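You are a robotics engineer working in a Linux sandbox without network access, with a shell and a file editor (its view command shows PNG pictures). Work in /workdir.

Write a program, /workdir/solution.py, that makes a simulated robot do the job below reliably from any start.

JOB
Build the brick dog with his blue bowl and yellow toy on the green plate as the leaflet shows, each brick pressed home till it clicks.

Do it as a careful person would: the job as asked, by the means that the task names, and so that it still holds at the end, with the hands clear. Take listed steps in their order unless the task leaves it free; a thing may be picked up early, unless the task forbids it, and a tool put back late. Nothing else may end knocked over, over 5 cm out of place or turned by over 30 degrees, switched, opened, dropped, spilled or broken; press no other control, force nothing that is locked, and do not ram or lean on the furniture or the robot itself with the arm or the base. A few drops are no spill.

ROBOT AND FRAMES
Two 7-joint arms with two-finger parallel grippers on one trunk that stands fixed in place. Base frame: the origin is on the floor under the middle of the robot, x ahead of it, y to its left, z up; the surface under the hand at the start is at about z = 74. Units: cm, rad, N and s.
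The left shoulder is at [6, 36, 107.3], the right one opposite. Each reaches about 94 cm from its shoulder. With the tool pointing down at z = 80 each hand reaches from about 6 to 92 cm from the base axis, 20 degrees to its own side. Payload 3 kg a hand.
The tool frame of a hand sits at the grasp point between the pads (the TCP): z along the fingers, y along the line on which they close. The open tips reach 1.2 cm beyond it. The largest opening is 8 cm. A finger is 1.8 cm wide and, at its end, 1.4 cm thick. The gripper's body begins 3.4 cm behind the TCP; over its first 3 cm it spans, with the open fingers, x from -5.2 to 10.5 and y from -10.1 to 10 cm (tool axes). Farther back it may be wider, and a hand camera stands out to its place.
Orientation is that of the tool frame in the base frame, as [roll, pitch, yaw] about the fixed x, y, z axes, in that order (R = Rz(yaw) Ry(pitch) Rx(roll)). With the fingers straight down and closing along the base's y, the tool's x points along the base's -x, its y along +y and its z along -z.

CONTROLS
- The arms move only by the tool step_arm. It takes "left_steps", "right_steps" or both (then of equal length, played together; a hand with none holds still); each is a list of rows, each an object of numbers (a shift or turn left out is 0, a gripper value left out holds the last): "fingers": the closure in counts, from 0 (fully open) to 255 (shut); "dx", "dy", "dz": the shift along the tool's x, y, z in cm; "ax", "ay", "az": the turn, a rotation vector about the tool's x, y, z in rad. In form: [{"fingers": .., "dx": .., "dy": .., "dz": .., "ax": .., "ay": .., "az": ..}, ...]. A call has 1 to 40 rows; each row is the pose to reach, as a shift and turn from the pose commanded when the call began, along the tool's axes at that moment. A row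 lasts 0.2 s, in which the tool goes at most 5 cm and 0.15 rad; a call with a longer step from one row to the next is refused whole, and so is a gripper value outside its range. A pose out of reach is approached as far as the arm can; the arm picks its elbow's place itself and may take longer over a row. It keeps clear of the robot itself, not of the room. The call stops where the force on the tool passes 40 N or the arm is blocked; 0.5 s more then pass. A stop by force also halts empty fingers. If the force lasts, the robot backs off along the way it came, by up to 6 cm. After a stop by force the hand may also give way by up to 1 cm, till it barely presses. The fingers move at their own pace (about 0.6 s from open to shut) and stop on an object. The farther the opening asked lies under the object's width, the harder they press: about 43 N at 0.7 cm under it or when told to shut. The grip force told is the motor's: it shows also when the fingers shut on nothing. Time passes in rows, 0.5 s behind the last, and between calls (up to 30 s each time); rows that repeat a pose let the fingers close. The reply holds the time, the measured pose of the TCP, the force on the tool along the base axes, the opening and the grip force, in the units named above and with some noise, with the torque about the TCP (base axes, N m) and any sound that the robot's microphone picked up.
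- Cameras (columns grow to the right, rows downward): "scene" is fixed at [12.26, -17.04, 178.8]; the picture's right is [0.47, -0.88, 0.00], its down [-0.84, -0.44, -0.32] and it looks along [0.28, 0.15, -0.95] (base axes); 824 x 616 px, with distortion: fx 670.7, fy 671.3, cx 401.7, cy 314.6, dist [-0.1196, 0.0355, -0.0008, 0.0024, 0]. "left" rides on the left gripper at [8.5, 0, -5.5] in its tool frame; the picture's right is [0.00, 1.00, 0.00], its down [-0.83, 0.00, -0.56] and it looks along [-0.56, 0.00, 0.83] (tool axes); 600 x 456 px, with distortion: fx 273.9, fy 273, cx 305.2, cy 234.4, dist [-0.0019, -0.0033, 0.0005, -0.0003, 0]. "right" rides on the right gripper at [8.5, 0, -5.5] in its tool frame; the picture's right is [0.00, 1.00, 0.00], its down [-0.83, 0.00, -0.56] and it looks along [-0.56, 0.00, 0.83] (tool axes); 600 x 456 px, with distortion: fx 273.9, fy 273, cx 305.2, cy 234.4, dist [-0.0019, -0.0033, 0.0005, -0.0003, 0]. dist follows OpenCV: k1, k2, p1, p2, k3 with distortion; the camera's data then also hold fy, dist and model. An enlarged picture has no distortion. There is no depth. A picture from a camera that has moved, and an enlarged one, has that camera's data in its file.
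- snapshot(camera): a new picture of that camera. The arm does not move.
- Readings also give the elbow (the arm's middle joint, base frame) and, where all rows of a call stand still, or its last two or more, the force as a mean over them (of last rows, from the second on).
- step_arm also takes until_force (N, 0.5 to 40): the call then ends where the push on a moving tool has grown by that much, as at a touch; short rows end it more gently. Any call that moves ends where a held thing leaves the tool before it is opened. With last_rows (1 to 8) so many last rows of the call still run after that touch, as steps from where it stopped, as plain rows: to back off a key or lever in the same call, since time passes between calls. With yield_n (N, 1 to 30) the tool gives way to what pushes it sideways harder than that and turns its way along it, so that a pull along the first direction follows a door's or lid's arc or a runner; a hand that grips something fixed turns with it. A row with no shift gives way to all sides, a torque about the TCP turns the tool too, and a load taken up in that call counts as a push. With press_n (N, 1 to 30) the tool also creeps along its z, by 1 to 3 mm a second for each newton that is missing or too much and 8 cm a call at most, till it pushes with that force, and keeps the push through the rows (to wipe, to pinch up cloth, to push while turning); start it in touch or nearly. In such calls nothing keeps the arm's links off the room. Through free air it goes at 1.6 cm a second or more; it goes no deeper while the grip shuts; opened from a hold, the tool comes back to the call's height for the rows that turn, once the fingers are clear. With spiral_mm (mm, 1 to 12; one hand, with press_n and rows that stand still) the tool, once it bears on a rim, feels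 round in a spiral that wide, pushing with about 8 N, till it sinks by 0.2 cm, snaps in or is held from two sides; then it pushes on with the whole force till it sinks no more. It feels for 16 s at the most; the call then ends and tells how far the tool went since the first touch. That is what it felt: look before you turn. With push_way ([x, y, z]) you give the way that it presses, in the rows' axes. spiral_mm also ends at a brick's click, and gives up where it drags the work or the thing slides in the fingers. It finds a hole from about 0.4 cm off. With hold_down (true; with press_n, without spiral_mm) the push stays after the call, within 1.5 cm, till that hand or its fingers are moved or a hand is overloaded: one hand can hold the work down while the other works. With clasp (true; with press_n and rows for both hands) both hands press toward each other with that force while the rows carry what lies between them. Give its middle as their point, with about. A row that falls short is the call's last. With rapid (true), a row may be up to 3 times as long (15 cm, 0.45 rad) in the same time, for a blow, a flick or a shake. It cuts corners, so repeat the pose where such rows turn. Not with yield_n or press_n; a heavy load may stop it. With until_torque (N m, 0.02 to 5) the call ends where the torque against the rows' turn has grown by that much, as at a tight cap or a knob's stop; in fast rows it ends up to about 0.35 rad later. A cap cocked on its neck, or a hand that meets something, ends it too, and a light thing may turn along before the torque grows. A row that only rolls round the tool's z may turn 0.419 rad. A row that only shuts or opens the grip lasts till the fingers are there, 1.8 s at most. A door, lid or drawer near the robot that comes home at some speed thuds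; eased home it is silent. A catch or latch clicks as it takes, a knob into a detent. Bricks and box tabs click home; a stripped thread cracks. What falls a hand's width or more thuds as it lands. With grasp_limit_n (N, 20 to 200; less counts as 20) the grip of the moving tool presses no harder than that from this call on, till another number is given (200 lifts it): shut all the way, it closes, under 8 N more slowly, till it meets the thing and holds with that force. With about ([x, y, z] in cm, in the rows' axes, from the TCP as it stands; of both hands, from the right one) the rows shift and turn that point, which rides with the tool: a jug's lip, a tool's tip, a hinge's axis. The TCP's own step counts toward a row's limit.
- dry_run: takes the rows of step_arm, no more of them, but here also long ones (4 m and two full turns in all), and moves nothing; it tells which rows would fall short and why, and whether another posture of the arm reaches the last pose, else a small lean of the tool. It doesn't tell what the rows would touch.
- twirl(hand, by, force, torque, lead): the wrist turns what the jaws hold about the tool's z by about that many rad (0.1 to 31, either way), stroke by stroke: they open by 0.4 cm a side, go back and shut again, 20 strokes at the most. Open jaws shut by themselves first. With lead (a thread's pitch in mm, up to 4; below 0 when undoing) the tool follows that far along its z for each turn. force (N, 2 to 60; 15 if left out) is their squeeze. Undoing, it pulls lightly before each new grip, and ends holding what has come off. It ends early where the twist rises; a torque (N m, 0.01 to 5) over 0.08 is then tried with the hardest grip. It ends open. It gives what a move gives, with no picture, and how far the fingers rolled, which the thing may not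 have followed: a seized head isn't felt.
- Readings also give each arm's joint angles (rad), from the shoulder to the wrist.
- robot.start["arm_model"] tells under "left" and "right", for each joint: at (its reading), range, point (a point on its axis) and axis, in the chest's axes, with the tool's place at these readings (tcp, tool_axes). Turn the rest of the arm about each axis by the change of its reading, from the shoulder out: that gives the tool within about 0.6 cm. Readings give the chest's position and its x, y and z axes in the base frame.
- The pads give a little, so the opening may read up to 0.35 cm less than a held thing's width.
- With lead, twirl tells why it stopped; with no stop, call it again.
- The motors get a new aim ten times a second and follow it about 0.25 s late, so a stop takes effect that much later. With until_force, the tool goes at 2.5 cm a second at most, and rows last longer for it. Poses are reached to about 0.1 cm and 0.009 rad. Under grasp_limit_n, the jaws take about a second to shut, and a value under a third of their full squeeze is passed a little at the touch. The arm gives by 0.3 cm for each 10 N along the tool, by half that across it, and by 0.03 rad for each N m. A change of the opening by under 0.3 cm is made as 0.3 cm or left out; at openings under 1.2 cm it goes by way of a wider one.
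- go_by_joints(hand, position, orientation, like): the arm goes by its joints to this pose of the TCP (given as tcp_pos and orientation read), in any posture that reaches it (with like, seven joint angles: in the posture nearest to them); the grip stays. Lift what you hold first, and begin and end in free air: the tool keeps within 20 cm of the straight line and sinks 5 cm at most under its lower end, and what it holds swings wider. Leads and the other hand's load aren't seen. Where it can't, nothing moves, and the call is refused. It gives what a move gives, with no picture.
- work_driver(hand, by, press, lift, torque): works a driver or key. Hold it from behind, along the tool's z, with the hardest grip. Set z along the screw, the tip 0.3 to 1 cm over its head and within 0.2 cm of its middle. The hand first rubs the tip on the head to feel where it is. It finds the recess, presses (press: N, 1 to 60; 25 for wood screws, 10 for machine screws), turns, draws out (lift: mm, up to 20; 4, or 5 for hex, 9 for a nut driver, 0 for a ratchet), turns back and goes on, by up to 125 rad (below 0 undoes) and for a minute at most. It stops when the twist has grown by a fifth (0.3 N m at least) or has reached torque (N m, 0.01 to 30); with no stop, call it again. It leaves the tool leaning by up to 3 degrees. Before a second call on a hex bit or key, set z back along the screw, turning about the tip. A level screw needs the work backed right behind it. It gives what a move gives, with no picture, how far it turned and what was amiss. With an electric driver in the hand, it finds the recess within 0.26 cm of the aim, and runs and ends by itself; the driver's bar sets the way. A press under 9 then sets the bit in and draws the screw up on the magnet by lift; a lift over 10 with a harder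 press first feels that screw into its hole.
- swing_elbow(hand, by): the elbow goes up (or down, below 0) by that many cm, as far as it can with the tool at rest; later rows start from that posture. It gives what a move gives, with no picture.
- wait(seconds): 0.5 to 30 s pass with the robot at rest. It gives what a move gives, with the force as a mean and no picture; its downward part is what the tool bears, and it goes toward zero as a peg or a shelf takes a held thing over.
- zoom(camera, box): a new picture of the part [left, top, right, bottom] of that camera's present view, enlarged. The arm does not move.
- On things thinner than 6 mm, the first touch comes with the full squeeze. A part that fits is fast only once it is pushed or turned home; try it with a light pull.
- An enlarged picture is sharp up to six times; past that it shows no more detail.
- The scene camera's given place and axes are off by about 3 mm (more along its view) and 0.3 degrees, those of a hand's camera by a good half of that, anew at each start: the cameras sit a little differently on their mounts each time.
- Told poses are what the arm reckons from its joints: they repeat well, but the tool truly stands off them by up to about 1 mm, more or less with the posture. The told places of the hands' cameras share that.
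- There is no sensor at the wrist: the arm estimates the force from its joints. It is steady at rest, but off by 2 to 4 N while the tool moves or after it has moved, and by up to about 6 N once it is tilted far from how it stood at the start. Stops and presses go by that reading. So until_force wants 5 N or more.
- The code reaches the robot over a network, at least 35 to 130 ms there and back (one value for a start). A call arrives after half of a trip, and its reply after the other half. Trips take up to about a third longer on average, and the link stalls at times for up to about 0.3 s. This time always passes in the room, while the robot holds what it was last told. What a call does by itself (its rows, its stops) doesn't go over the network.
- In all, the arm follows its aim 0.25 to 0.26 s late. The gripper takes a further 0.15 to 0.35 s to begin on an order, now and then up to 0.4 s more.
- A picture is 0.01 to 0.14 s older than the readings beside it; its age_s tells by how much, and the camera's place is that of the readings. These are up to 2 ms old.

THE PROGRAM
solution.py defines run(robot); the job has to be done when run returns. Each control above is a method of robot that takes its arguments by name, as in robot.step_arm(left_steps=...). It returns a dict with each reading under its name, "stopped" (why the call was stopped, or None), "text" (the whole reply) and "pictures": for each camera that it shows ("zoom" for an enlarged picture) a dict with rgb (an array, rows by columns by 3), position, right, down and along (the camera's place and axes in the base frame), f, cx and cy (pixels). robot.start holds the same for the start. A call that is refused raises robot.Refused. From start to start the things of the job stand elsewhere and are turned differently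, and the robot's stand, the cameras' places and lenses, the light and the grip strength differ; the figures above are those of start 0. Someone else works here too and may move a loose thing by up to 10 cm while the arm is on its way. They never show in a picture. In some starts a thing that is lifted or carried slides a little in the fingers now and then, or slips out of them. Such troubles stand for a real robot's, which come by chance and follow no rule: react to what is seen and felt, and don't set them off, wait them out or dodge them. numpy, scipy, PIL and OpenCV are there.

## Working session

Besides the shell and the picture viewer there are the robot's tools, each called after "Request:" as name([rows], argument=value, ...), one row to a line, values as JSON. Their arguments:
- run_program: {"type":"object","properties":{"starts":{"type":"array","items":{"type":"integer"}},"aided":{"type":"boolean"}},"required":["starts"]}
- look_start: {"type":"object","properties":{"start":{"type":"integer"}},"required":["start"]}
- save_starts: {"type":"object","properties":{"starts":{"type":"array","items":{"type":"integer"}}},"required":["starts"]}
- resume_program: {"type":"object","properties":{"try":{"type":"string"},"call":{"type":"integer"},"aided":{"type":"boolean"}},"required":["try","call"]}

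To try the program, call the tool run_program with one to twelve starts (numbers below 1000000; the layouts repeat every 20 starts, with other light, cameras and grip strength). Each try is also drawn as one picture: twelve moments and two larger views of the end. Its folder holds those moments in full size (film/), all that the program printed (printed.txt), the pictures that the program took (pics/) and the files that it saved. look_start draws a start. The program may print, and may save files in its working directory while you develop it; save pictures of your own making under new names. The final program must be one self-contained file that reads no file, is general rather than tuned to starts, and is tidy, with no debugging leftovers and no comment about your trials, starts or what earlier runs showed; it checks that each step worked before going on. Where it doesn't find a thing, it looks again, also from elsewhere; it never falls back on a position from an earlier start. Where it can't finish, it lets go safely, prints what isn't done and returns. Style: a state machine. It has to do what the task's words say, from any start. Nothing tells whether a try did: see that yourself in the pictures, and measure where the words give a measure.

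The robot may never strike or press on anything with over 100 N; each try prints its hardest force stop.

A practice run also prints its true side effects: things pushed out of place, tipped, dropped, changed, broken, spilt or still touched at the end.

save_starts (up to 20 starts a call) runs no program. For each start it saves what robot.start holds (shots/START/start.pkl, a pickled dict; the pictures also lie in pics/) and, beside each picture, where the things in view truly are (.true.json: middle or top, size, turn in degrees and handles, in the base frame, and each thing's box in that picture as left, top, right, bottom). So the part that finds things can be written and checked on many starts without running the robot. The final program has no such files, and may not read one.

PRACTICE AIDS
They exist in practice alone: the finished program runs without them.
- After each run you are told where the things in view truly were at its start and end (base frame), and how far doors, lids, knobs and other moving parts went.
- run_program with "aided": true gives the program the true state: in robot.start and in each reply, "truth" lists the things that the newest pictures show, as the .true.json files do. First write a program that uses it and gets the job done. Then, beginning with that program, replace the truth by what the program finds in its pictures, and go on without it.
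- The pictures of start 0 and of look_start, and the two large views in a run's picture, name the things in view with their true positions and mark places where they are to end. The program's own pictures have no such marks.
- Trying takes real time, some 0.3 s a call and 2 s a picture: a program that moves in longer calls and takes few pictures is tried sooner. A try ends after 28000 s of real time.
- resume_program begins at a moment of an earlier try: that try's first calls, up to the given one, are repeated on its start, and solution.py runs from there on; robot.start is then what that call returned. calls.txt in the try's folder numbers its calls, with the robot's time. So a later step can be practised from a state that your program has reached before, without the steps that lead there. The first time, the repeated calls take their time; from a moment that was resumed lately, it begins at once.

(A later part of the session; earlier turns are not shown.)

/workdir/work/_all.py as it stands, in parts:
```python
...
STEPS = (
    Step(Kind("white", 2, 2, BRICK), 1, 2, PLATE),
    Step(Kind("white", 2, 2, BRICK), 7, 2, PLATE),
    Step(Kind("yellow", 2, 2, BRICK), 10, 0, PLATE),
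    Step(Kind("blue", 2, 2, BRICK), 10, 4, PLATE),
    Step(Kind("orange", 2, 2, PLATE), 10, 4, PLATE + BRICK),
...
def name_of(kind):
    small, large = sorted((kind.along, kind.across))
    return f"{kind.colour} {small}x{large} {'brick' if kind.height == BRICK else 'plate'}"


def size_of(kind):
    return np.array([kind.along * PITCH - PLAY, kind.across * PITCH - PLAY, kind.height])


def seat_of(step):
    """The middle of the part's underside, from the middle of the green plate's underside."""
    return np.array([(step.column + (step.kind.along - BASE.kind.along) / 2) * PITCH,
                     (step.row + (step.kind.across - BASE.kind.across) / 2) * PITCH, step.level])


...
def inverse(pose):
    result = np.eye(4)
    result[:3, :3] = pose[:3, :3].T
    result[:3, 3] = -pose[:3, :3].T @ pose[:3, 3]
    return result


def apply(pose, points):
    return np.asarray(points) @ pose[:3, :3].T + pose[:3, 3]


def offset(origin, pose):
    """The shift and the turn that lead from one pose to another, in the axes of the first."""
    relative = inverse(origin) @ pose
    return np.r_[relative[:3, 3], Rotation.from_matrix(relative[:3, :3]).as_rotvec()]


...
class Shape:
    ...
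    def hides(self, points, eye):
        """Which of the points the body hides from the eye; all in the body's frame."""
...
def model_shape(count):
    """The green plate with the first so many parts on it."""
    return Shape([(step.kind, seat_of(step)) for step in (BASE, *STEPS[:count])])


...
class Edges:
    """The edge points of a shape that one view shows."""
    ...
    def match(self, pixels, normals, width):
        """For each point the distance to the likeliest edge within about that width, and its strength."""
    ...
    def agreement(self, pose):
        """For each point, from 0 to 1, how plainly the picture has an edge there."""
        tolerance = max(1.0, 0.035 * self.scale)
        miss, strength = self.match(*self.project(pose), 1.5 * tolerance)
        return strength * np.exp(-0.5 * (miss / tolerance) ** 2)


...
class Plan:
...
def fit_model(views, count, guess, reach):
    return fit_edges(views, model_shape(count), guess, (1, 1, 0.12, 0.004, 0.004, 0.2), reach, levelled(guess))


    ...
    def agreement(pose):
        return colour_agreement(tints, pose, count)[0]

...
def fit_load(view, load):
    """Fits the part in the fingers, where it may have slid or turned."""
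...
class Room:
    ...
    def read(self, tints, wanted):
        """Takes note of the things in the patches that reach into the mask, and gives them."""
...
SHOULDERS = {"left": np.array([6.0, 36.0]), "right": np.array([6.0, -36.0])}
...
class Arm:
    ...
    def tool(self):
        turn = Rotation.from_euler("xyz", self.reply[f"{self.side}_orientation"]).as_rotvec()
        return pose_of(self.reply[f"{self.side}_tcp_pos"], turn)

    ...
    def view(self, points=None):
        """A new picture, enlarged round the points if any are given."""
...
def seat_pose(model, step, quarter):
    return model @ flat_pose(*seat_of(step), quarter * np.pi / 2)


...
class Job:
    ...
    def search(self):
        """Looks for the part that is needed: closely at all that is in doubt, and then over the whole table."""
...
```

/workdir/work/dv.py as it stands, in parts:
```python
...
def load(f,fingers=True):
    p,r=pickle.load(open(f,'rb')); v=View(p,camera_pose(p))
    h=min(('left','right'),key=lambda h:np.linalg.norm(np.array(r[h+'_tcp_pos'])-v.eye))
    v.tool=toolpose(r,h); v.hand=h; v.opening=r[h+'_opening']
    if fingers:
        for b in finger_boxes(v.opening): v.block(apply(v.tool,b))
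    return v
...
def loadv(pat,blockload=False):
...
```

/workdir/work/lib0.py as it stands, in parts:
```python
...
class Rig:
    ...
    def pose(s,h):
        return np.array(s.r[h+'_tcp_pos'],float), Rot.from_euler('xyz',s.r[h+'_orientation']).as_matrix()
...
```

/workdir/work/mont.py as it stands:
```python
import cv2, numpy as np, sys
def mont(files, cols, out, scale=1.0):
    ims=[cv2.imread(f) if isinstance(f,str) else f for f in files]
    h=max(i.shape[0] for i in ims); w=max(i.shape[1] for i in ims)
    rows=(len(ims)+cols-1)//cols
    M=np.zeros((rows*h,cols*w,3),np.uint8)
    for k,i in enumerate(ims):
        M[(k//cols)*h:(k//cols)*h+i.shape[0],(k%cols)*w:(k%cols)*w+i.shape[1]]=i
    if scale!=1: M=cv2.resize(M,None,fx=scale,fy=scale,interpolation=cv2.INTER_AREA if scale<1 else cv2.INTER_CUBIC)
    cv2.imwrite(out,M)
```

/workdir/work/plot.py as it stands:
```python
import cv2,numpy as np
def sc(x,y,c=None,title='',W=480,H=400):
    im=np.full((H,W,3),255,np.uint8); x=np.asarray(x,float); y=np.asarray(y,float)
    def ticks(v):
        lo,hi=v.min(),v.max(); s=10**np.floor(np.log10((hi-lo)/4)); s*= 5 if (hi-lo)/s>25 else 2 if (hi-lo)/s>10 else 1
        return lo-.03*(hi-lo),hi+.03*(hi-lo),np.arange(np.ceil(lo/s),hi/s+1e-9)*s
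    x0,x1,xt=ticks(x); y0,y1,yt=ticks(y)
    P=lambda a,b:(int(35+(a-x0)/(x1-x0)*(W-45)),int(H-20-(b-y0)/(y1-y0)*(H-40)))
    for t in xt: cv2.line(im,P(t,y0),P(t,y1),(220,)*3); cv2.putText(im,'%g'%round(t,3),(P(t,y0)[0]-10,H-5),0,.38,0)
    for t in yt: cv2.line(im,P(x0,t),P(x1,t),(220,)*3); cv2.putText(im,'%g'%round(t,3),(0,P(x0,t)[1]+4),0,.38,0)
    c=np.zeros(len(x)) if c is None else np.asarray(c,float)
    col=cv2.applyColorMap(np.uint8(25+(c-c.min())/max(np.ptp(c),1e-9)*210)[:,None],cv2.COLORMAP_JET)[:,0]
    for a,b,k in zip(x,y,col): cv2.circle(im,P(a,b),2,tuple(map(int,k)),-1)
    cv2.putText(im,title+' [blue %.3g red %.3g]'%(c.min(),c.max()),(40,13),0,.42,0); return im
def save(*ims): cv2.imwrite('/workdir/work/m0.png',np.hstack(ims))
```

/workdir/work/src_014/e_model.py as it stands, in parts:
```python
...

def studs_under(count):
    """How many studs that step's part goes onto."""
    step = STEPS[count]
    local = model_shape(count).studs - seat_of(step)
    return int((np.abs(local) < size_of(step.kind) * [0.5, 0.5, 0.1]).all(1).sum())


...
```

View /workdir/work/m0.png

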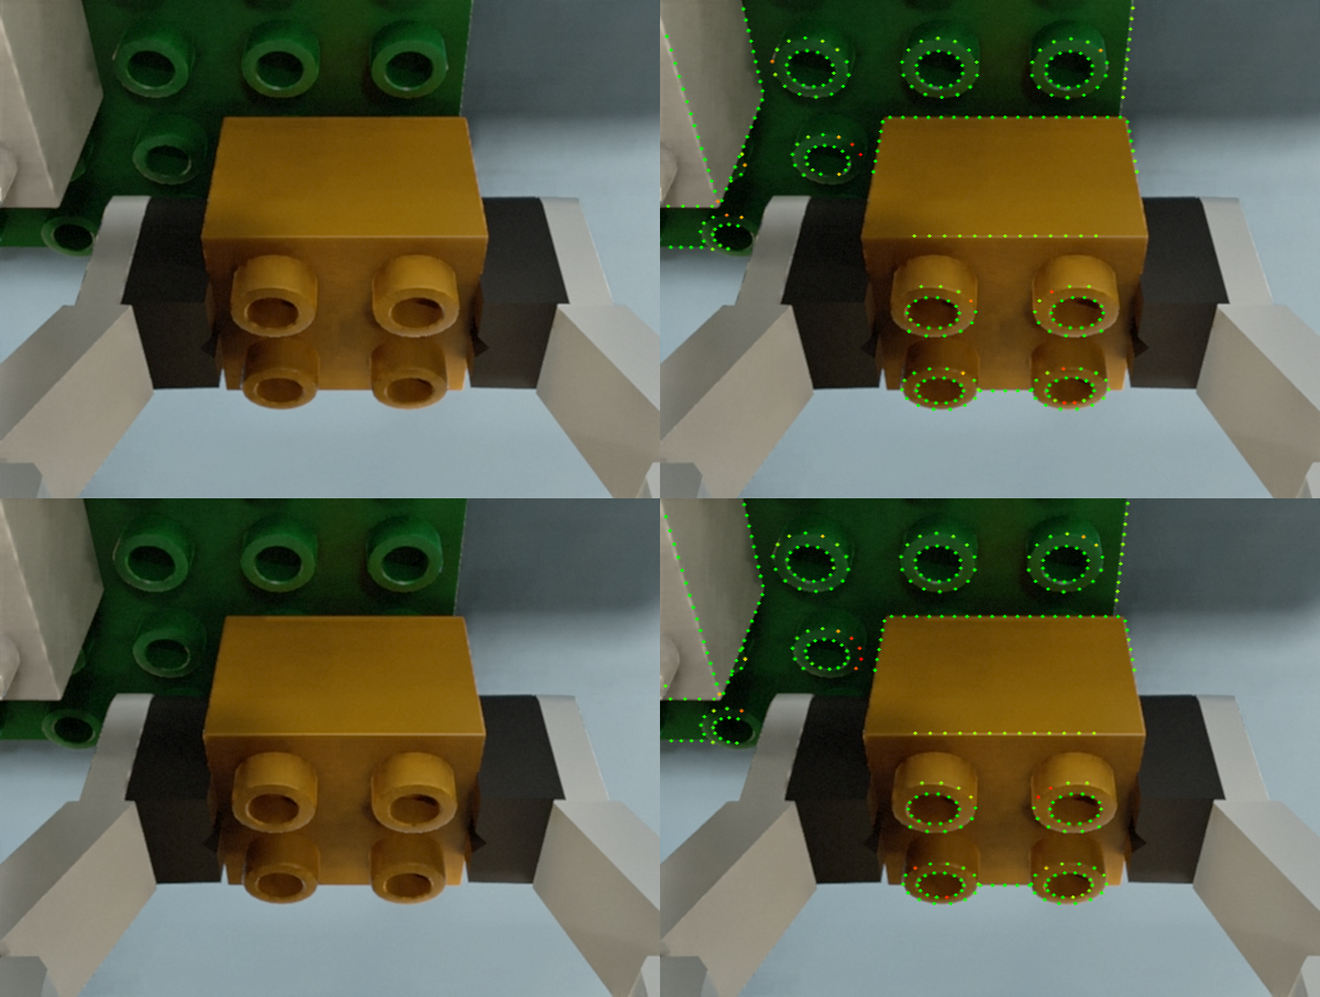

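```bash
cd /workdir/work && cat > t20.py <<'E'
from dv import *
import re
for f in sorted(glob.glob('/workdir/runs/%s_start*/v*_RESEAT_z.pkl'%sys.argv[1])):
    run=f.split('/')[-2]; n=int(f.split('/')[-1][1:4])
    v=loadv('%s/v%03d'%(run,n)); R=v.room
    fl=fit_load(v,v.load)
    vs=[loadv('%s/v%03d'%(run,k),True) for k in (n,n+1)]
    for w in vs: w.pose=v.pose
    m=fit_model(vs,R.built,R.model,.2)
    seat=seat_pose(m.pose,STEPS[R.built],v.d['quarter'])
    d=(fl.pose[:3,3]-seat[:3,3])@v.tool[:3,:3]*[10,10,-10]; o=offset(seat,fl.pose)[3:]*1000
    print(run[4:],n,R.built,name_of(STEPS[R.built].kind),v.d['side'][0],'mm',np.round(d,1),'mrad',np.round(o),'r %.0f'%np.linalg.norm(seat[:2,3]-SHOULDERS[v.d['side']]))
E
python t20.py 014
```

```text
start1 164 15 brown 2x2 brick l mm [-0.  -0.   3.8] mrad [ 1. -1. -1.] r 70
start1 174 16 black 1x2 brick l mm [ 0.1 -0.1  3.7] mrad [1. 1. 1.] r 69
start12 57 2 yellow 2x2 brick r mm [-0.1  0.1  3.5] mrad [-6.  4. -1.] r 52
start12 59 2 yellow 2x2 brick r mm [-0.   0.1  3.3] mrad [2. 1. 2.] r 52
start12 61 2 yellow 2x2 brick r mm [0.  0.1 3.4] mrad [3. 2. 1.] r 52
start12 63 2 yellow 2x2 brick r mm [-0.5  0.6  4. ] mrad [3. 2. 6.] r 52
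start12 83 3 blue 2x2 brick r mm [-1.  -0.3  3.7] mrad [-2. -1. -1.] r 50
start17 43 0 white 2x2 brick l mm [1.7 0.7 4.3] mrad [9. 3. 2.] r 68
start17 45 0 white 2x2 brick l mm [-0.1  0.1  3.7] mrad [ 0.  5. -2.] r 68
start3 180 16 black 1x2 brick l mm [0.  0.4 4.4] mrad [ 1. -3. -1.] r 63
start4 156 13 white 1x2 plate r mm [0.  0.2 3.7] mrad [-1.  1. -3.] r 68
start7 61 2 yellow 2x2 brick r mm [-0.1  0.1  3.6] mrad [ 5.  2. -2.] r 65
start7 176 14 black 1x2 plate r mm [0.6 0.7 3.2] mrad [ 0. -2.  4.] r 64
start7 178 14 black 1x2 plate r mm [-1.1  0.  -0.1] mrad [ 0. -1. -4.] r 64
start7 188 15 brown 2x2 brick r mm [ 0.6 -0.   4.1] mrad [-1.  1. -2.] r 62
```

```bash
cd /workdir/work && cat > t21.py <<'E'
from plot import *
a=np.load('press.npy')
r,lag,F,click,n,h,ew,Fo,cs=a.T
for lo,hi in ((30,40),(40,48),(48,57),(57,66),(66,76)):
    k=(r>=lo)&(r<hi)
    A=np.c_[lag[k],ew[k]/10,np.ones(k.sum())]
    c=np.linalg.lstsq(A,Fo[k],rcond=None)[0]; cz=np.linalg.lstsq(A,F[k],rcond=None)[0]
    print(lo,hi,k.sum(),'Fout=',c.round(1),'res %.1f'%np.std(A@c-Fo[k]),'Fz=',cz.round(1),'res %.1f'%np.std(A@cz-F[k]),'ew/lag %.3f'%(np.sum(ew[k]/10*lag[k])/np.sum(lag[k]**2)),'Fo/F %.2f'%(np.sum(Fo[k]*F[k])/np.sum(F[k]**2)))
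k=lag>.3
save(sc(F,Fo,r,'Fout vs Fz, r'),sc(lag,ew,r,'out mm vs lag, r'),sc(h[k],(Fo/F)[k],F[k],'Fo/F vs height, F'))
E
python t21.py
```

```text
30 40 37 Fout= [-5.7 -1.9 -0.5] res 1.6 Fz= [39.4  6.1 -2.1] res 4.7 ew/lag 0.064 Fo/F -0.19
40 48 45 Fout= [-7.5 13.2  0.4] res 1.5 Fz= [25.3  6.3  0.4] res 1.6 ew/lag 0.098 Fo/F -0.21
48 57 55 Fout= [-6.2  3.8  0.4] res 1.2 Fz= [21.1  1.5  0.5] res 1.4 ew/lag 0.113 Fo/F -0.23
57 66 92 Fout= [-5.6  3.3  0.3] res 1.2 Fz= [19.1 -9.6  1.1] res 1.1 ew/lag 0.144 Fo/F -0.24
66 76 63 Fout= [ -2.1 -11.6   0. ] res 1.0 Fz= [16.8  3.   0.3] res 0.9 ew/lag 0.166 Fo/F -0.22
```

View /workdir/work/m0.png

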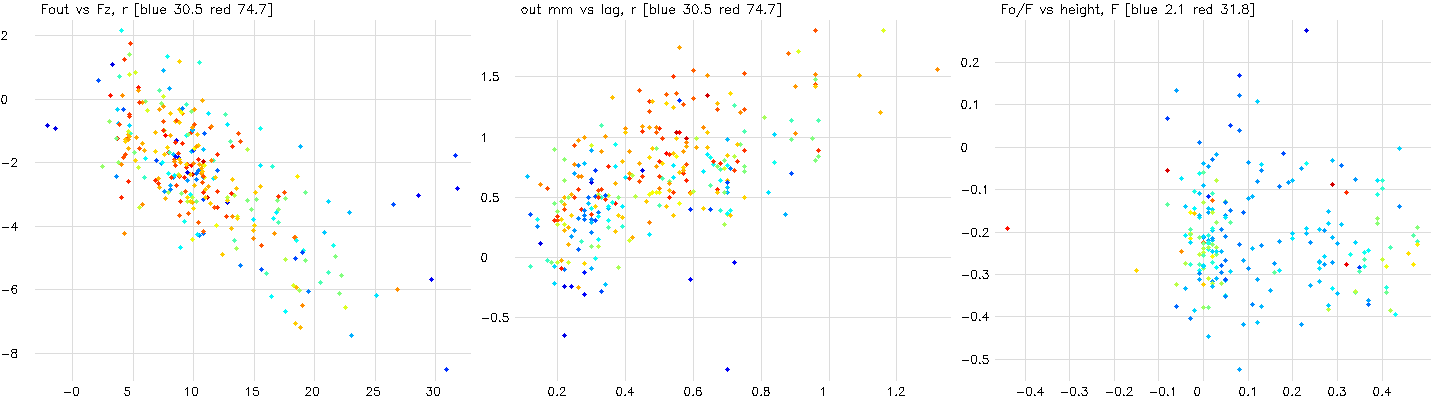

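```bash
cd /workdir/work && cat > t22.py <<'E'
import re,glob,numpy as np
P=[]
for d in sorted(glob.glob('/workdir/runs/%s_start*'%__import__('sys').argv[1])):
    st='';seq=[]
    for l in open(d+'/log.txt'):
        m=re.match(r' *[\d.]+ ([A-Z_]+) (\d+)',l)
        if m: st=m.group(1); first=0; continue
        m=re.search(r'([lr]) (\d+) rows -> \[(.*?)\] h(-?\d+) err mm\[(.*?)\] mrad\[(.*?)\]',l)
        if m:
            p=np.array(m.group(3).split(),float); e=np.array(m.group(5).split(),float); w=np.array(m.group(6).split(),float)
            seq.append((st,first,p,e,w,m.group(1),float(m.group(4)))); first+=1
    for a,b,c in zip(seq,seq[1:],seq[2:]):
        if a[0]=='ALIGN' and b[0]=='PRESS' and b[1]==0:
            sh=np.array([6,36 if b[5]=='l' else -36]); out=b[2][:2]-sh; out/=np.linalg.norm(out); h=np.radians(b[6])
            rot=lambda e:(lambda v:[v@out,v@[-out[1],out[0]]])(-e[0]*np.array([np.cos(h),np.sin(h)])+e[1]*np.array([-np.sin(h),np.cos(h)]))
            P.append(np.r_[rot(a[3]),rot(b[3]),rot(c[3]),b[4],c[2][2]-c[3][2]/10-b[2][2]+.7])
P=np.array(P); np.set_printoptions(precision=2,suppress=True,linewidth=150)
print(len(P),'mean',P.mean(0),'\nstd',P.std(0)); print(np.corrcoef(P[:,:6].T))
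k=P[:,9]>0.31; print(k.sum(),'stuck-ish rms',np.sqrt((P[k]**2).mean(0)),'mean',P[k].mean(0),'\nfree',np.sqrt((P[~k]**2).mean(0)))
E
python t22.py 014
```

```text
137 mean [ 0.12  0.01  0.   -0.03  0.52 -0.01 -0.07  0.41  0.31  0.15] 
std [0.33 0.33 0.33 0.31 0.43 0.28 2.37 2.46 2.54 0.13]
[[ 1.   -0.02  0.12 -0.03  0.01  0.03]
 [-0.02  1.    0.16 -0.03 -0.12 -0.  ]
 [ 0.12  0.16  1.    0.03  0.09 -0.08]
 [-0.03 -0.03  0.03  1.    0.    0.3 ]
 [ 0.01 -0.12  0.09  0.    1.   -0.02]
 [ 0.03 -0.   -0.08  0.3  -0.02  1.  ]]
13 stuck-ish rms [0.44 0.35 0.39 0.31 0.66 0.37 2.02 2.25 2.5  0.37] mean [ 0.18  0.08  0.07 -0.07  0.6  -0.01 -0.54  0.31  0.85  0.37] 
free [0.34 0.33 0.32 0.31 0.67 0.27 2.4  2.51 2.57 0.17]
```

```bash
cd /workdir && cat src/d_find.py
```

```text
# ---------------------------------------------------------------- colours

# Each colour against the table's, in logarithms: red over green, blue over green, brightness. A colour is given
# as it looks in full light, in the shade and with a sheen on it.
COLOURS = {
    "white": [(0.21, -0.13, 0.4), (0.21, -0.13, -0.3)],
    "black": [(0.21, -0.11, -2.3), (0.12, -0.06, -1.4)],
    "beige": [(0.3, -0.38, 0.3), (0.36, -0.52, -0.5)],
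    "yellow": [(0.55, -1.4, -0.2), (0.68, -1.75, -1.0), (0.45, -0.9, 0.1)],
    "orange": [(0.95, -1.15, -0.35), (1.25, -1.35, -1.0), (0.7, -0.7, 0.05)],
    "brown": [(0.8, -0.65, -1.1), (0.68, -0.42, -1.9), (0.5, -0.33, -0.85)],
    "red": [(2.05, -0.23, -1.2), (1.4, -0.2, -1.7), (1.2, -0.18, -0.5)],
    "blue": [(-0.7, 0.78, -0.9), (-0.35, 0.8, -1.7), (-0.3, 0.4, -0.4)],
    "green": [(-1.05, -0.95, -1.0), (-0.6, -0.65, -1.8), (-0.35, -0.4, -0.4)],
}
COLOUR_NAMES = list(COLOURS)
COLOUR_WEIGHTS = np.float32([1.0, 1.0, 0.22])


def colour_distances(tints):
    """For each tint, how far it lies from each of the colours."""
    return np.stack([np.min([np.square((tints - np.float32(look)) * COLOUR_WEIGHTS).sum(-1) for look in looks], 0)
                     for looks in COLOURS.values()], -1) ** 0.5


class Tints:
    """A view's pixels against the table's colour: which show bare table, and the colours of the others."""

    def __init__(self, view, table_tint=None):
        self.view = view
        tone = np.log(view.smooth + 8)
        self.steepness = cv2.morphologyEx(tone, cv2.MORPH_GRADIENT, np.ones((5, 5), np.uint8)).max(-1)
        tints = np.dstack([tone[..., 0] - tone[..., 1], tone[..., 2] - tone[..., 1], tone.mean(-1)])
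        red, blue, light = np.moveaxis(tints, -1, 0)
        likely = (view.blocked == 0) & (light > 3.9) & (blue - red > 0.11) & (blue - red < 0.7) & (blue > -0.08)
        if table_tint is not None:
            likely &= np.hypot(red - table_tint[0], blue - table_tint[1]) < 0.1
        if likely.mean() > 0.02:
            table_tint = np.median(tints[likely], 0)
        self.table_tint = (-0.2, 0.08, 4.9) if table_tint is None else table_tint
        tints -= np.float32(self.table_tint)
        apart = np.hypot(red, blue)
        light -= self._smoothed(light, (apart < 0.07) & (light > -1.2) & (view.blocked == 0))
        self.tints = tints
        shadow = (light < -0.15) & (light > -1.0) & (apart < 0.11 - 0.14 * light)
        self.shady = (light < -0.5) & (light > -1.7) & (apart < 0.3)
        self.bare = ((apart < 0.115) & (light > -1.0) | shadow) & (view.blocked == 0)
        self.filled = cv2.morphologyEx((~self.bare & (view.blocked == 0)).astype(np.uint8), cv2.MORPH_OPEN,
                                       np.ones((3, 3), np.uint8)) > 0
        self.labels = np.full(view.blocked.shape, -1, np.int8)
        self.labels[self.filled] = colour_distances(tints[self.filled]).argmin(-1)

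    @staticmethod
    def _smoothed(values, known):
        small = [cv2.resize(np.float32(layer), None, fx=0.125, fy=0.125, interpolation=cv2.INTER_AREA)
                 for layer in (values * known, known)]
        total, weight = (cv2.GaussianBlur(layer, (0, 0), 3) + 0.02 * cv2.GaussianBlur(layer, (0, 0), 12)
                         for layer in small)
        return cv2.resize(total / (weight + 1e-4), values.shape[::-1])

    def of(self, colour):
        return self.labels == COLOUR_NAMES.index(colour)

    def blobs(self, wanted):
        """The connected patches that are no bare table, within a mask, each with its pixels to a centimetre."""
        size = int(0.5 * self.view.scale_at(self.view.on_level(self.view.size / 2, TABLE + 1))) | 1
        joined = cv2.morphologyEx(np.uint8(self.filled & wanted), cv2.MORPH_CLOSE, np.ones((size, size), np.uint8))
        count, labels, stats, middles = cv2.connectedComponentsWithStats(joined * wanted, connectivity=4)
        for index in range(1, count):
            scale = self.view.scale_at(self.view.on_level(middles[index], TABLE + 1))
            if stats[index, cv2.CC_STAT_AREA] > 1.5 * scale ** 2:
                patch = filled_in(labels == index)
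                thick = cv2.distanceTransform(np.pad(np.uint8(patch), 1), cv2.DIST_L2, 3).max() > 0.5 * scale + 0.5
                if thick and self.sharpness(patch) > 0.3 and self.of("green")[patch].mean() < 0.5:
                    yield patch, scale

    def sharpness(self, patch):
        """How abruptly the patch ends. Glare on the table fades out, a part does not."""
        rim = patch & (cv2.erode(np.uint8(patch), np.ones((3, 3), np.uint8)) == 0)
        rim &= cv2.dilate(self.view.blocked, np.ones((7, 7), np.uint8)) == 0
        return np.percentile(self.steepness[rim], 80) if rim.any() else 0.0

    def colour_cost(self, colour, mask):
        """How far the mask is from showing that colour. Glare whitens any part, so it takes more to pass as white."""
        misses = colour_distances(self.tints[mask])
        index = COLOUR_NAMES.index(colour)
        return float(np.percentile(misses[:, index] - 0.7 * misses.min(1), 70 if colour == "white" else 35))


def filled_in(mask):
    contours, _ = cv2.findContours(mask.astype(np.uint8), cv2.RETR_EXTERNAL, cv2.CHAIN_APPROX_SIMPLE)
    return cv2.drawContours(np.zeros(mask.shape, np.uint8), contours, -1, 1, cv2.FILLED) > 0


def pixels_of(mask):
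    return np.argwhere(mask)[:, ::-1].astype(float)


def hull_of(mask):
    return cv2.convexHull(cv2.findNonZero(np.uint8(mask)))[:, 0].astype(float)


# ---------------------------------------------------------------- loose parts

GRID = 0.1


class Thing:
    """Something that lies on the table: a part of a known kind, or, with no kind, a lump to keep clear of."""

    def __init__(self, kind, pose, outline, score=0.0):
        self.kind, self.pose, self.outline, self.score = kind, pose, outline, score
        self.inspected = False

    @property
    def centre(self):
        return (self.outline.min(0) + self.outline.max(0)) / 2

    @property
    def upright(self):
        return self.kind is not None and self.pose[2, 2] > 0.97


def part_at(kind, pose, score=1.0):
    return Thing(kind, pose, apply(pose, part_shape(kind).outline), score)


def rests_of(kind):
    """The ways a part can lie on a level surface through the origin, each with its period in yaw."""
    period = np.pi / 2 if kind.along == kind.across else np.pi
    ways = [((0, 0, 0), period), ((np.pi, 0, 0), period), ((np.pi / 2, 0, 0), 2 * np.pi)]
    if kind.along != kind.across:
        ways.append(((0, np.pi / 2, 0), 2 * np.pi))
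    for turn, period in ways:
        points = apply(pose_of(turn=turn), np.r_[part_shape(kind).outline, [[0, 0, 0]]])
        low, high = points.min(0), points.max(0)
        yield pose_of((-(low[0] + high[0]) / 2, -(low[1] + high[1]) / 2, -low[2]), turn), period


def doubled(ways):
    """Directions with their angles doubled, so that opposite ones agree, and their lengths squared."""
    return np.stack([ways[..., 0] ** 2 - ways[..., 1] ** 2, 2 * ways[..., 0] * ways[..., 1]], -1)


def edge_field(view, mask, level):
    """The edges round the mask as if they lay on a level plane: a grid of their directions, and its first corner."""
    foot = view.on_level(hull_of(mask), level)[:, :2]
    origin = foot.min(0) - 1.5
    cells = np.moveaxis(np.indices(np.int32(np.minimum(np.ptp(foot, axis=0) + 3, 30) / GRID)), 0, -1)
    pixels = view.project(np.dstack([origin + cells * GRID, np.full(cells.shape[:2], level)]))
    blur = 0.5 * GRID * view.scale_at(np.r_[foot.mean(0), level])
    tone = np.log(view.sample(cv2.GaussianBlur(view.smooth, (0, 0), blur), pixels) + 25)
    field = doubled(np.stack(np.gradient(tone, axis=(0, 1)), -1)).mean(2)
    near = cv2.dilate(view.sample(np.uint8(mask), pixels), np.ones((7, 7), np.uint8)) * view.shows(pixels)
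    return np.float32(field / (np.linalg.norm(field, axis=-1, keepdims=True) + 0.03 ** 2) * near[..., None]), origin


def sweep(view, mask, kind, rest, period):
    """Slides the part over the mask in every turn. Gives the pose in which its edges best meet those seen."""
    shape = part_shape(kind)
    level = TABLE + apply(rest, shape.outline)[:, 2].max() - 0.2
    field, origin = edge_field(view, mask, level)
    middle = origin + np.array(field.shape[:2]) * GRID / 2
    best, best_pose = 0.1, None
    for yaw in np.arange(0, period, 0.4 / np.linalg.norm(size_of(kind))):
        pose = flat_pose(*middle, TABLE, yaw) @ rest
        seen = ~shape.hides(shape.points, apply(inverse(pose), view.eye))
        places, ahead = (view.on_level(view.project(apply(pose, points[seen])), level)[:, :2]
                         for points in (shape.points, shape.points + 0.01 * shape.tangents))
        ways = (ahead - places) / np.maximum(np.linalg.norm(ahead - places, axis=1, keepdims=True), 1e-9)
        cells = np.int32(np.round((places - places.min(0)) / GRID))
        if (cells.max(0) < field.shape[:2]).all():
            template = np.zeros((*(cells.max(0) + 1), 2), np.float32)
            np.add.at(template, tuple(cells.T), -doubled(ways) / len(cells))
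            _, match, _, corner = cv2.minMaxLoc(cv2.matchTemplate(field, template, cv2.TM_CCORR))
            if match > best:
                best, best_pose = match, shifted(pose, (*(origin + np.array(corner[::-1]) * GRID - places.min(0)), 0))
    return best_pose


def appraise(tints, mask, kind, guess):
    """The part fitted to the picture, with a score for its edges, its colour and how much of the mask it covers."""
    view, shape, upward = tints.view, part_shape(kind), np.abs(guess[2, :3])
    fit = fit_edges([view], shape, guess, np.r_[0.4 - 0.3 * upward, 0.004 + 0.15 * upward], reach=0.15)
    part = part_at(kind, fit.pose, 0.0)
    edges = Edges(view, shape, fit.pose)
    own = (view.silhouette(part.outline) > 0) & (view.blocked == 0)
    if len(edges.points) > 20 and view.shows(view.project(part.outline)).mean() > 0.6:
        agreement, studs = edges.agreement(fit.pose), edges.sort != Shape.BOX
        plain = min(agreement[~studs].mean(), agreement[studs].mean() + 0.2) if part.upright else agreement.mean() - 0.1
        spill = (mask & ~own & tints.of(kind.colour) & ~tints.shady).sum() + 0.3 * (mask & ~own).sum()
        covered = (own.sum() - 0.5 * (own & ~mask).sum()) / (own.sum() + spill)
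        part.score = 0.7 * plain + 0.3 * covered - tints.colour_cost(kind.colour, own)
    return part


def recognise(tints, mask):
    """The part that best explains the mask or a piece of it, or None."""
    view = tints.view
    scale = view.scale_at(view.on_level(hull_of(mask).mean(0), TABLE + 1))
    areas = (colour_distances(tints.tints[mask]) < 0.3).sum(0) / scale ** 2
    kinds = [kind for kind in KINDS if areas[COLOUR_NAMES.index(kind.colour)] > 0.25 * kind.along * kind.across]
    parts = []
    for rests in (slice(0, 1), slice(1, None)):
        guesses = [(kind, sweep(view, mask, kind, *rest)) for kind in kinds for rest in list(rests_of(kind))[rests]]
        parts += [appraise(tints, mask, kind, guess) for kind, guess in guesses if guess is not None]
        if any(part.score > 0.62 for part in parts):
            break
    return max((part for part in parts if part.score > 0.5), key=lambda part: part.score, default=None)


def lump_of(view, mask):
    """Room enough for whatever the mask shows, if it is no higher than a brick."""
    foot = view.on_level(hull_of(mask), TABLE + 0.6)[:, :2]
    outline = np.concatenate([np.c_[foot, np.full(len(foot), z)] for z in (TABLE, TABLE + BRICK + STUD_HEIGHT)])
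    return Thing(None, flat_pose(*foot.mean(0), TABLE, 0), outline)


# ---------------------------------------------------------------- the table and the leaflet

class Plan:
    """What the views show of the table's top, on a grid in the base frame."""

    CELL, ORIGIN, SIZE = 0.25, np.array([10.0, -105.0]), (440, 800)

    def __init__(self, all_tints):
        cells = np.dstack(np.meshgrid(*(np.arange(n) for n in self.SIZE), indexing="ij"))
        self.places = np.dstack([self.ORIGIN + cells * self.CELL, np.full(self.SIZE, TABLE)])
        self.bare, self.white = np.zeros(self.SIZE, bool), np.zeros(self.SIZE, bool)
        for tints in all_tints:
            pixels = tints.view.project(self.places)
            seen = tints.view.shows(pixels)
            self.bare |= seen & (tints.view.sample(np.float32(tints.bare), pixels) > 0.5)
            self.white |= seen & (tints.view.sample(np.float32(tints.of("white")), pixels) > 0.5)
        self.bare = largest_patch(cv2.morphologyEx(np.uint8(self.bare), cv2.MORPH_OPEN, np.ones((5, 5), np.uint8)))

    def table(self):
        """The outline of the table."""
        return cv2.convexHull(np.float32(self.places[self.bare][:, :2]))[:, 0]

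    def leaflet(self):
        """The pose of the middle of the leaflet's lower edge, with x pointing behind it, or None."""
        inside = np.zeros(self.SIZE, np.uint8)
        cv2.fillConvexPoly(inside, np.int32((self.table() - self.ORIGIN) / self.CELL)[:, ::-1], 1)
        inside = cv2.erode(inside, np.ones((21, 21), np.uint8)) > 0
        paper = largest_patch(self.white & ~self.bare & inside)
        rim = self.places[paper & (cv2.dilate(np.uint8(self.bare), np.ones((3, 3), np.uint8)) > 0)][:, :2]
        if len(rim) < 60:
            return None
        best = (0,)
        for yaw in np.radians(np.arange(-55, 55, 0.5)):
            depth = rim @ [np.cos(yaw), np.sin(yaw)]
            counts = np.convolve(np.bincount(np.int32((depth - depth.min()) / 0.25)), np.ones(3), "same")
            best = max(best, (counts.max(), yaw, depth.min() + (counts.argmax() + 0.5) * 0.25))
        _, yaw, depth = best
        back, side = np.array([np.cos(yaw), np.sin(yaw)]), np.array([-np.sin(yaw), np.cos(yaw)])
        along = rim[np.abs(rim @ back - depth) < 0.8] @ side
        if np.ptp(along) < 25:
            return None
        return flat_pose(*(back * (depth - 0.6) + side * (along.min() + along.max()) / 2), TABLE, yaw)


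def largest_patch(mask):
    count, labels, stats, _ = cv2.connectedComponentsWithStats(np.uint8(mask))
    return labels == 1 + stats[1:, cv2.CC_STAT_AREA].argmax() if count > 1 else np.zeros(mask.shape, bool)


LEAFLET_SLOPE = 26.6 / 13.2
LEAFLET = np.array([[x, y, z] for x, z in ((0, 0), (13.2, 26.6), (19.5, 26.6), (19.5, 0)) for y in (-21.2, 21.2)])
```

```bash
cd /workdir && cat > work/t23.py <<'E'
import re,glob,sys,numpy as np
for d in sorted(sum([glob.glob('/workdir/runs/%s_start*'%r) for r in sys.argv[1:]],[])):
    st='';last=None;out=[];t0=0
    for l in open(d+'/log.txt'):
        m=re.match(r' *([\d.]+) ([A-Z_]+) (\d+)',l)
        if m:
            st,n=m.group(2),m.group(3)
            if st=='GRASP': last=None
            continue
        m=re.search(r'([\d.]+) +load mm\[(.*?)\].*in hand \[(.*?)\]',l)
        if m:
            e=np.array(m.group(2).split(),float)
            if np.linalg.norm(e)>2.9: out.append('%s:%s%s'%(n,st[:3],np.round(e).astype(int)))
        if 'left the tool' in l: out.append('%s:%s LOST'%(n,st[:3]))
    print(d.split('/')[-1],' '.join(out))
E
python work/t23.py 014; for s in 17:442 2:759 7:553; do sed -n "$((${s#*:}-4)),$((${s#*:}+14))p" runs/014_start${s%:*}/log.txt | grep "rows\| + " | cut -c1-110 | tr -s ' ' | head -5; echo; done
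```

```text
014_start0 10:GRA[-5  0  0]
014_start1 3:ALI[ 0  0 -4]
014_start12 
014_start17 0:GRA[ 4 -1 -6] 1:GRA[ 3  0 -4] 6:CAR LOST 8:GRA[ 0  0 -5]
014_start2 0:GRA[ 0  1 -5] 14:CAR LOST
014_start3 
014_start4 
014_start7 0:ALI[ 0  0 -5] 8:GRA[-1  2  3] 10:CAR LOST
 288.4 r 12 rows -> [ 46.09 -17.61 84.97] h-2 err mm[-11.8 66.6 45.4] mrad[ -3 -4 -613] F [-1.1, -1.
 290.4 r 7 rows -> [ 47.51 -11.01 92. ] h33 err mm[ 0.1 0.7 -0.3] mrad[2 0 0] F [-0.2, -2.3, 2.1] o 0.0
 290.4 + brown 2x4 brick [48.05 -8.38 73.97 y48.0] 0.91 
 293.5 r 6 rows -> [48.05 -8.38 82.85] h48 err mm[ 0.3 -0.6 0.6] mrad[-1 2 2] F [-2.1, -0.6, 2.4] o 4.7
 293.5 + brown 2x4 brick [48.06 -8.35 73.98 y48.0] 0.93 

 425.1 r 14 rows -> [ 40.85 -25.29 89.06] h40 err mm[-254.2 323.2 96.4] mrad[ -7 -9 204] F [-0.2, 4.5
 427.0 r 7 rows -> [39.86 15.81 92. ] h28 err mm[-0.3 0.3 0.1] mrad[2 2 0] F [-0.5, 1.0, -1.0] o 0.0 
 427.0 + black 1x2 plate [39.70 22.43 74.00 y21.5] 0.92 
 429.3 r 6 rows -> [39.7 22.43 82.34] h21 err mm[ 0. -0.2 0.1] mrad[-2 -2 2] F [-0.4, 2.2, -0.5] o 4.8
 429.3 + black 1x2 plate [39.71 22.42 73.98 y21.4] 0.96 

 321.8 r 13 rows -> [60.65 -7.31 86.53] h6 err mm[ 106. -192.7 72.6] mrad[ -1 1 -154] F [0.6, 0.1, 
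 323.8 r 7 rows -> [ 52.2 -27.63 92. ] h15 err mm[ 0.3 -0. 0.2] mrad[ 0 -2 0] F [-0.6, -0.7, -1.7] o
 323.8 + red 2x2 plate [49.90 -33.06 73.97 y14.9] 0.92 
 325.9 r 6 rows -> [ 49.9 -33.06 82.34] h15 err mm[ 0.2 -0.2 -0.6] mrad[0 3 2] F [0.9, 0.2, -1.3] o 4.75
 325.9 + red 2x2 plate [49.89 -33.03 73.98 y15.0] 0.94 
```

```bash
cd /workdir/work && cat > t24.py <<'E'
from dv import *
import collections
res=collections.defaultdict(list)
def sup(v,count,pose):
    e=Edges(v,model_shape(count),pose,owners=[count])
    return (e.agreement(pose).mean() if len(e.points)>10 else np.nan), len(e.points)
for f in sorted(glob.glob('/workdir/runs/014_start*/v*_VERIFY.pkl')):
    run=f.split('/')[-2]; n=int(f.split('/')[-1][1:4])
    v=loadv('%s/v%03d'%(run,n)); R=v.room; b=R.built
    m=fit_model([v],b-1,R.model,.3).pose
    res[b-1].append((sup(v,b,m)[0],))
    if b<17:
        m=fit_model([v],b,R.model,.3).pose
        res[('no',b)].append((sup(v,b+1,m)[0],))
for k in range(17):
    print(k,name_of(STEPS[k].kind).ljust(17),np.sort(np.array(res[k])[:,0]).round(2), np.sort(np.array(res[('no',k)])[:,0]).round(2)[::-1][:4] if k else '')
E
python t24.py
```

```text
0 white 2x2 brick   [0.77 0.79 0.86 0.87 0.89 0.9  0.9  0.93] 
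1 white 2x2 brick   [0.78 0.81 0.84 0.85 0.86 0.87 0.89 0.92] [0.49 0.47 0.37 0.36]
2 yellow 2x2 brick  [0.82 0.85 0.85 0.91 0.94 0.94 0.95 0.96] [0.3  0.27 0.24 0.23]
3 blue 2x2 brick    [0.71 0.82 0.88 0.89 0.9  0.91 0.92 0.94] [0.34 0.3  0.17 0.15]
4 orange 2x2 plate  [0.77 0.9  0.9  0.91 0.93 0.93 0.94 0.94] [0.33 0.33 0.32 0.32]
5 brown 2x8 plate   [0.86 0.86 0.86 0.87 0.89 0.9  0.9  0.91] [0.38 0.38 0.37 0.37]
6 brown 2x4 brick   [0.8  0.8  0.86 0.86 0.86 0.87 0.88 0.9 ] [0.35 0.35 0.35 0.32]
7 white 2x2 brick   [0.75 0.78 0.85 0.88 0.88 0.9  0.91 0.94] [0.4  0.37 0.36 0.33]
8 brown 2x2 brick   [0.76 0.8  0.82 0.84 0.84 0.85 0.87 0.92] [0.51 0.41 0.38 0.38]
9 black 2x2 plate   [0.68 0.72 0.73 0.75 0.78 0.81 0.83 0.85] [0.56 0.56 0.54 0.53]
10 red 2x2 plate     [0.77 0.79 0.84 0.85 0.85 0.86 0.87 0.88] [0.45 0.44 0.44 0.43]
11 brown 1x2 brick   [0.74 0.74 0.75 0.76 0.78 0.81 0.83 0.86] [0.37 0.23 0.17 0.15]
12 beige 2x3 brick   [0.75 0.79 0.84 0.84 0.87 0.87 0.89 0.91] [0.5  0.46 0.42 0.4 ]
13 white 1x2 plate   [0.72 0.84 0.86 0.88 0.89 0.92 0.92 0.93] [nan nan nan nan]
14 black 1x2 plate   [0.46 0.61 0.7  0.72 0.74 0.74 0.75 0.76] [nan nan nan nan]
15 brown 2x2 brick   [0.76 0.77 0.81 0.81 0.82 0.83 0.84 0.86] [0.46 0.44 0.39 0.33]
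16 black 1x2 brick   [0.67 0.68 0.68 0.7  0.77 0.77 0.79 0.87] [0.58 0.53 0.51 0.5 ]
```

```bash
cd /workdir && cat >> src/e_model.py <<'E'
E
python - <<'E'
p='/workdir/src/e_model.py'; s=open(p).read()
s=s.replace('''def studs_under(count):
    """How many studs that step's part goes onto."""
    step = STEPS[count]
    local = model_shape(count).studs - seat_of(step)
    return int((np.abs(local) < size_of(step.kind) * [0.5, 0.5, 0.1]).all(1).sum())
''','''def presence(view, pose, count):
    """How much better, from -1 to 1, the view shows that step's part on the model than what it is to cover."""
    shape = model_shape(count + 1)
    own, bare = Edges(view, shape, pose, [count + 1]), Edges(view, model_shape(count), pose, most=9999)
    covered = shape.hides(bare.points, apply(inverse(pose), view.eye))
    if len(own.points) < 20 or covered.sum() < 20:
        return 0.0
    return float(own.agreement(pose).mean() - bare.agreement(pose)[covered].mean())


def studs_under(count):
    """The studs that that step's part goes onto."""
    step, studs = STEPS[count], model_shape(count).studs
    return studs[(np.abs(studs - seat_of(step)) < size_of(step.kind) * [0.5, 0.5, 0.1]).all(1)]
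''')
open(p,'w').write(s)
E
cd work; python - <<'E'
s=open('t24.py').read()
s=s.replace("sup(v,b,m)[0]","presence(v,m,b-1)").replace("sup(v,b+1,m)[0]","presence(v,m,b)")
exec(s)
E
```

```text
0 white 2x2 brick   [0.47 0.48 0.5  0.55 0.56 0.61 0.66 0.68] 
1 white 2x2 brick   [0.5  0.52 0.52 0.56 0.57 0.58 0.58 0.62] [-0.24 -0.24 -0.6  -0.6 ]
2 yellow 2x2 brick  [0.51 0.6  0.61 0.66 0.68 0.72 0.74 0.75] [-0.61 -0.64 -0.65 -0.65]
3 blue 2x2 brick    [0.44 0.52 0.56 0.6  0.65 0.67 0.68 0.68] [-0.59 -0.59 -0.64 -0.69]
4 orange 2x2 plate  [0.39 0.48 0.52 0.53 0.56 0.57 0.58 0.63] [-0.43 -0.57 -0.57 -0.57]
5 brown 2x8 plate   [0.43 0.43 0.43 0.44 0.44 0.46 0.46 0.48] [-0.38 -0.47 -0.48 -0.49]
6 brown 2x4 brick   [0.46 0.47 0.53 0.55 0.55 0.55 0.56 0.56] [-0.48 -0.48 -0.54 -0.56]
7 white 2x2 brick   [0.59 0.6  0.62 0.63 0.63 0.65 0.68 0.76] [-0.37 -0.49 -0.51 -0.51]
8 brown 2x2 brick   [0.52 0.52 0.53 0.54 0.56 0.58 0.58 0.62] [-0.25 -0.48 -0.5  -0.53]
9 black 2x2 plate   [0.29 0.3  0.32 0.36 0.39 0.42 0.44 0.46] [-0.2  -0.22 -0.25 -0.26]
10 red 2x2 plate     [0.46 0.49 0.49 0.51 0.52 0.52 0.55 0.55] [-0.31 -0.33 -0.37 -0.42]
11 brown 1x2 brick   [0.42 0.46 0.48 0.5  0.52 0.52 0.54 0.58] [ 0.    0.   -0.57 -0.63]
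12 beige 2x3 brick   [0.51 0.53 0.54 0.55 0.55 0.55 0.61 0.63] [-0.4  -0.41 -0.45 -0.45]
13 white 1x2 plate   [0.47 0.49 0.55 0.58 0.62 0.62 0.64 0.65] [0. 0. 0. 0.]
14 black 1x2 plate   [0.13 0.26 0.28 0.3  0.31 0.36 0.36 0.37] [0. 0. 0. 0.]
15 brown 2x2 brick   [0.45 0.47 0.5  0.5  0.51 0.52 0.54 0.56] [-0.26 -0.29 -0.31 -0.42]
16 black 1x2 brick   [0.34 0.36 0.38 0.41 0.43 0.45 0.48 0.49] [-0.23 -0.27 -0.28 -0.28]
```

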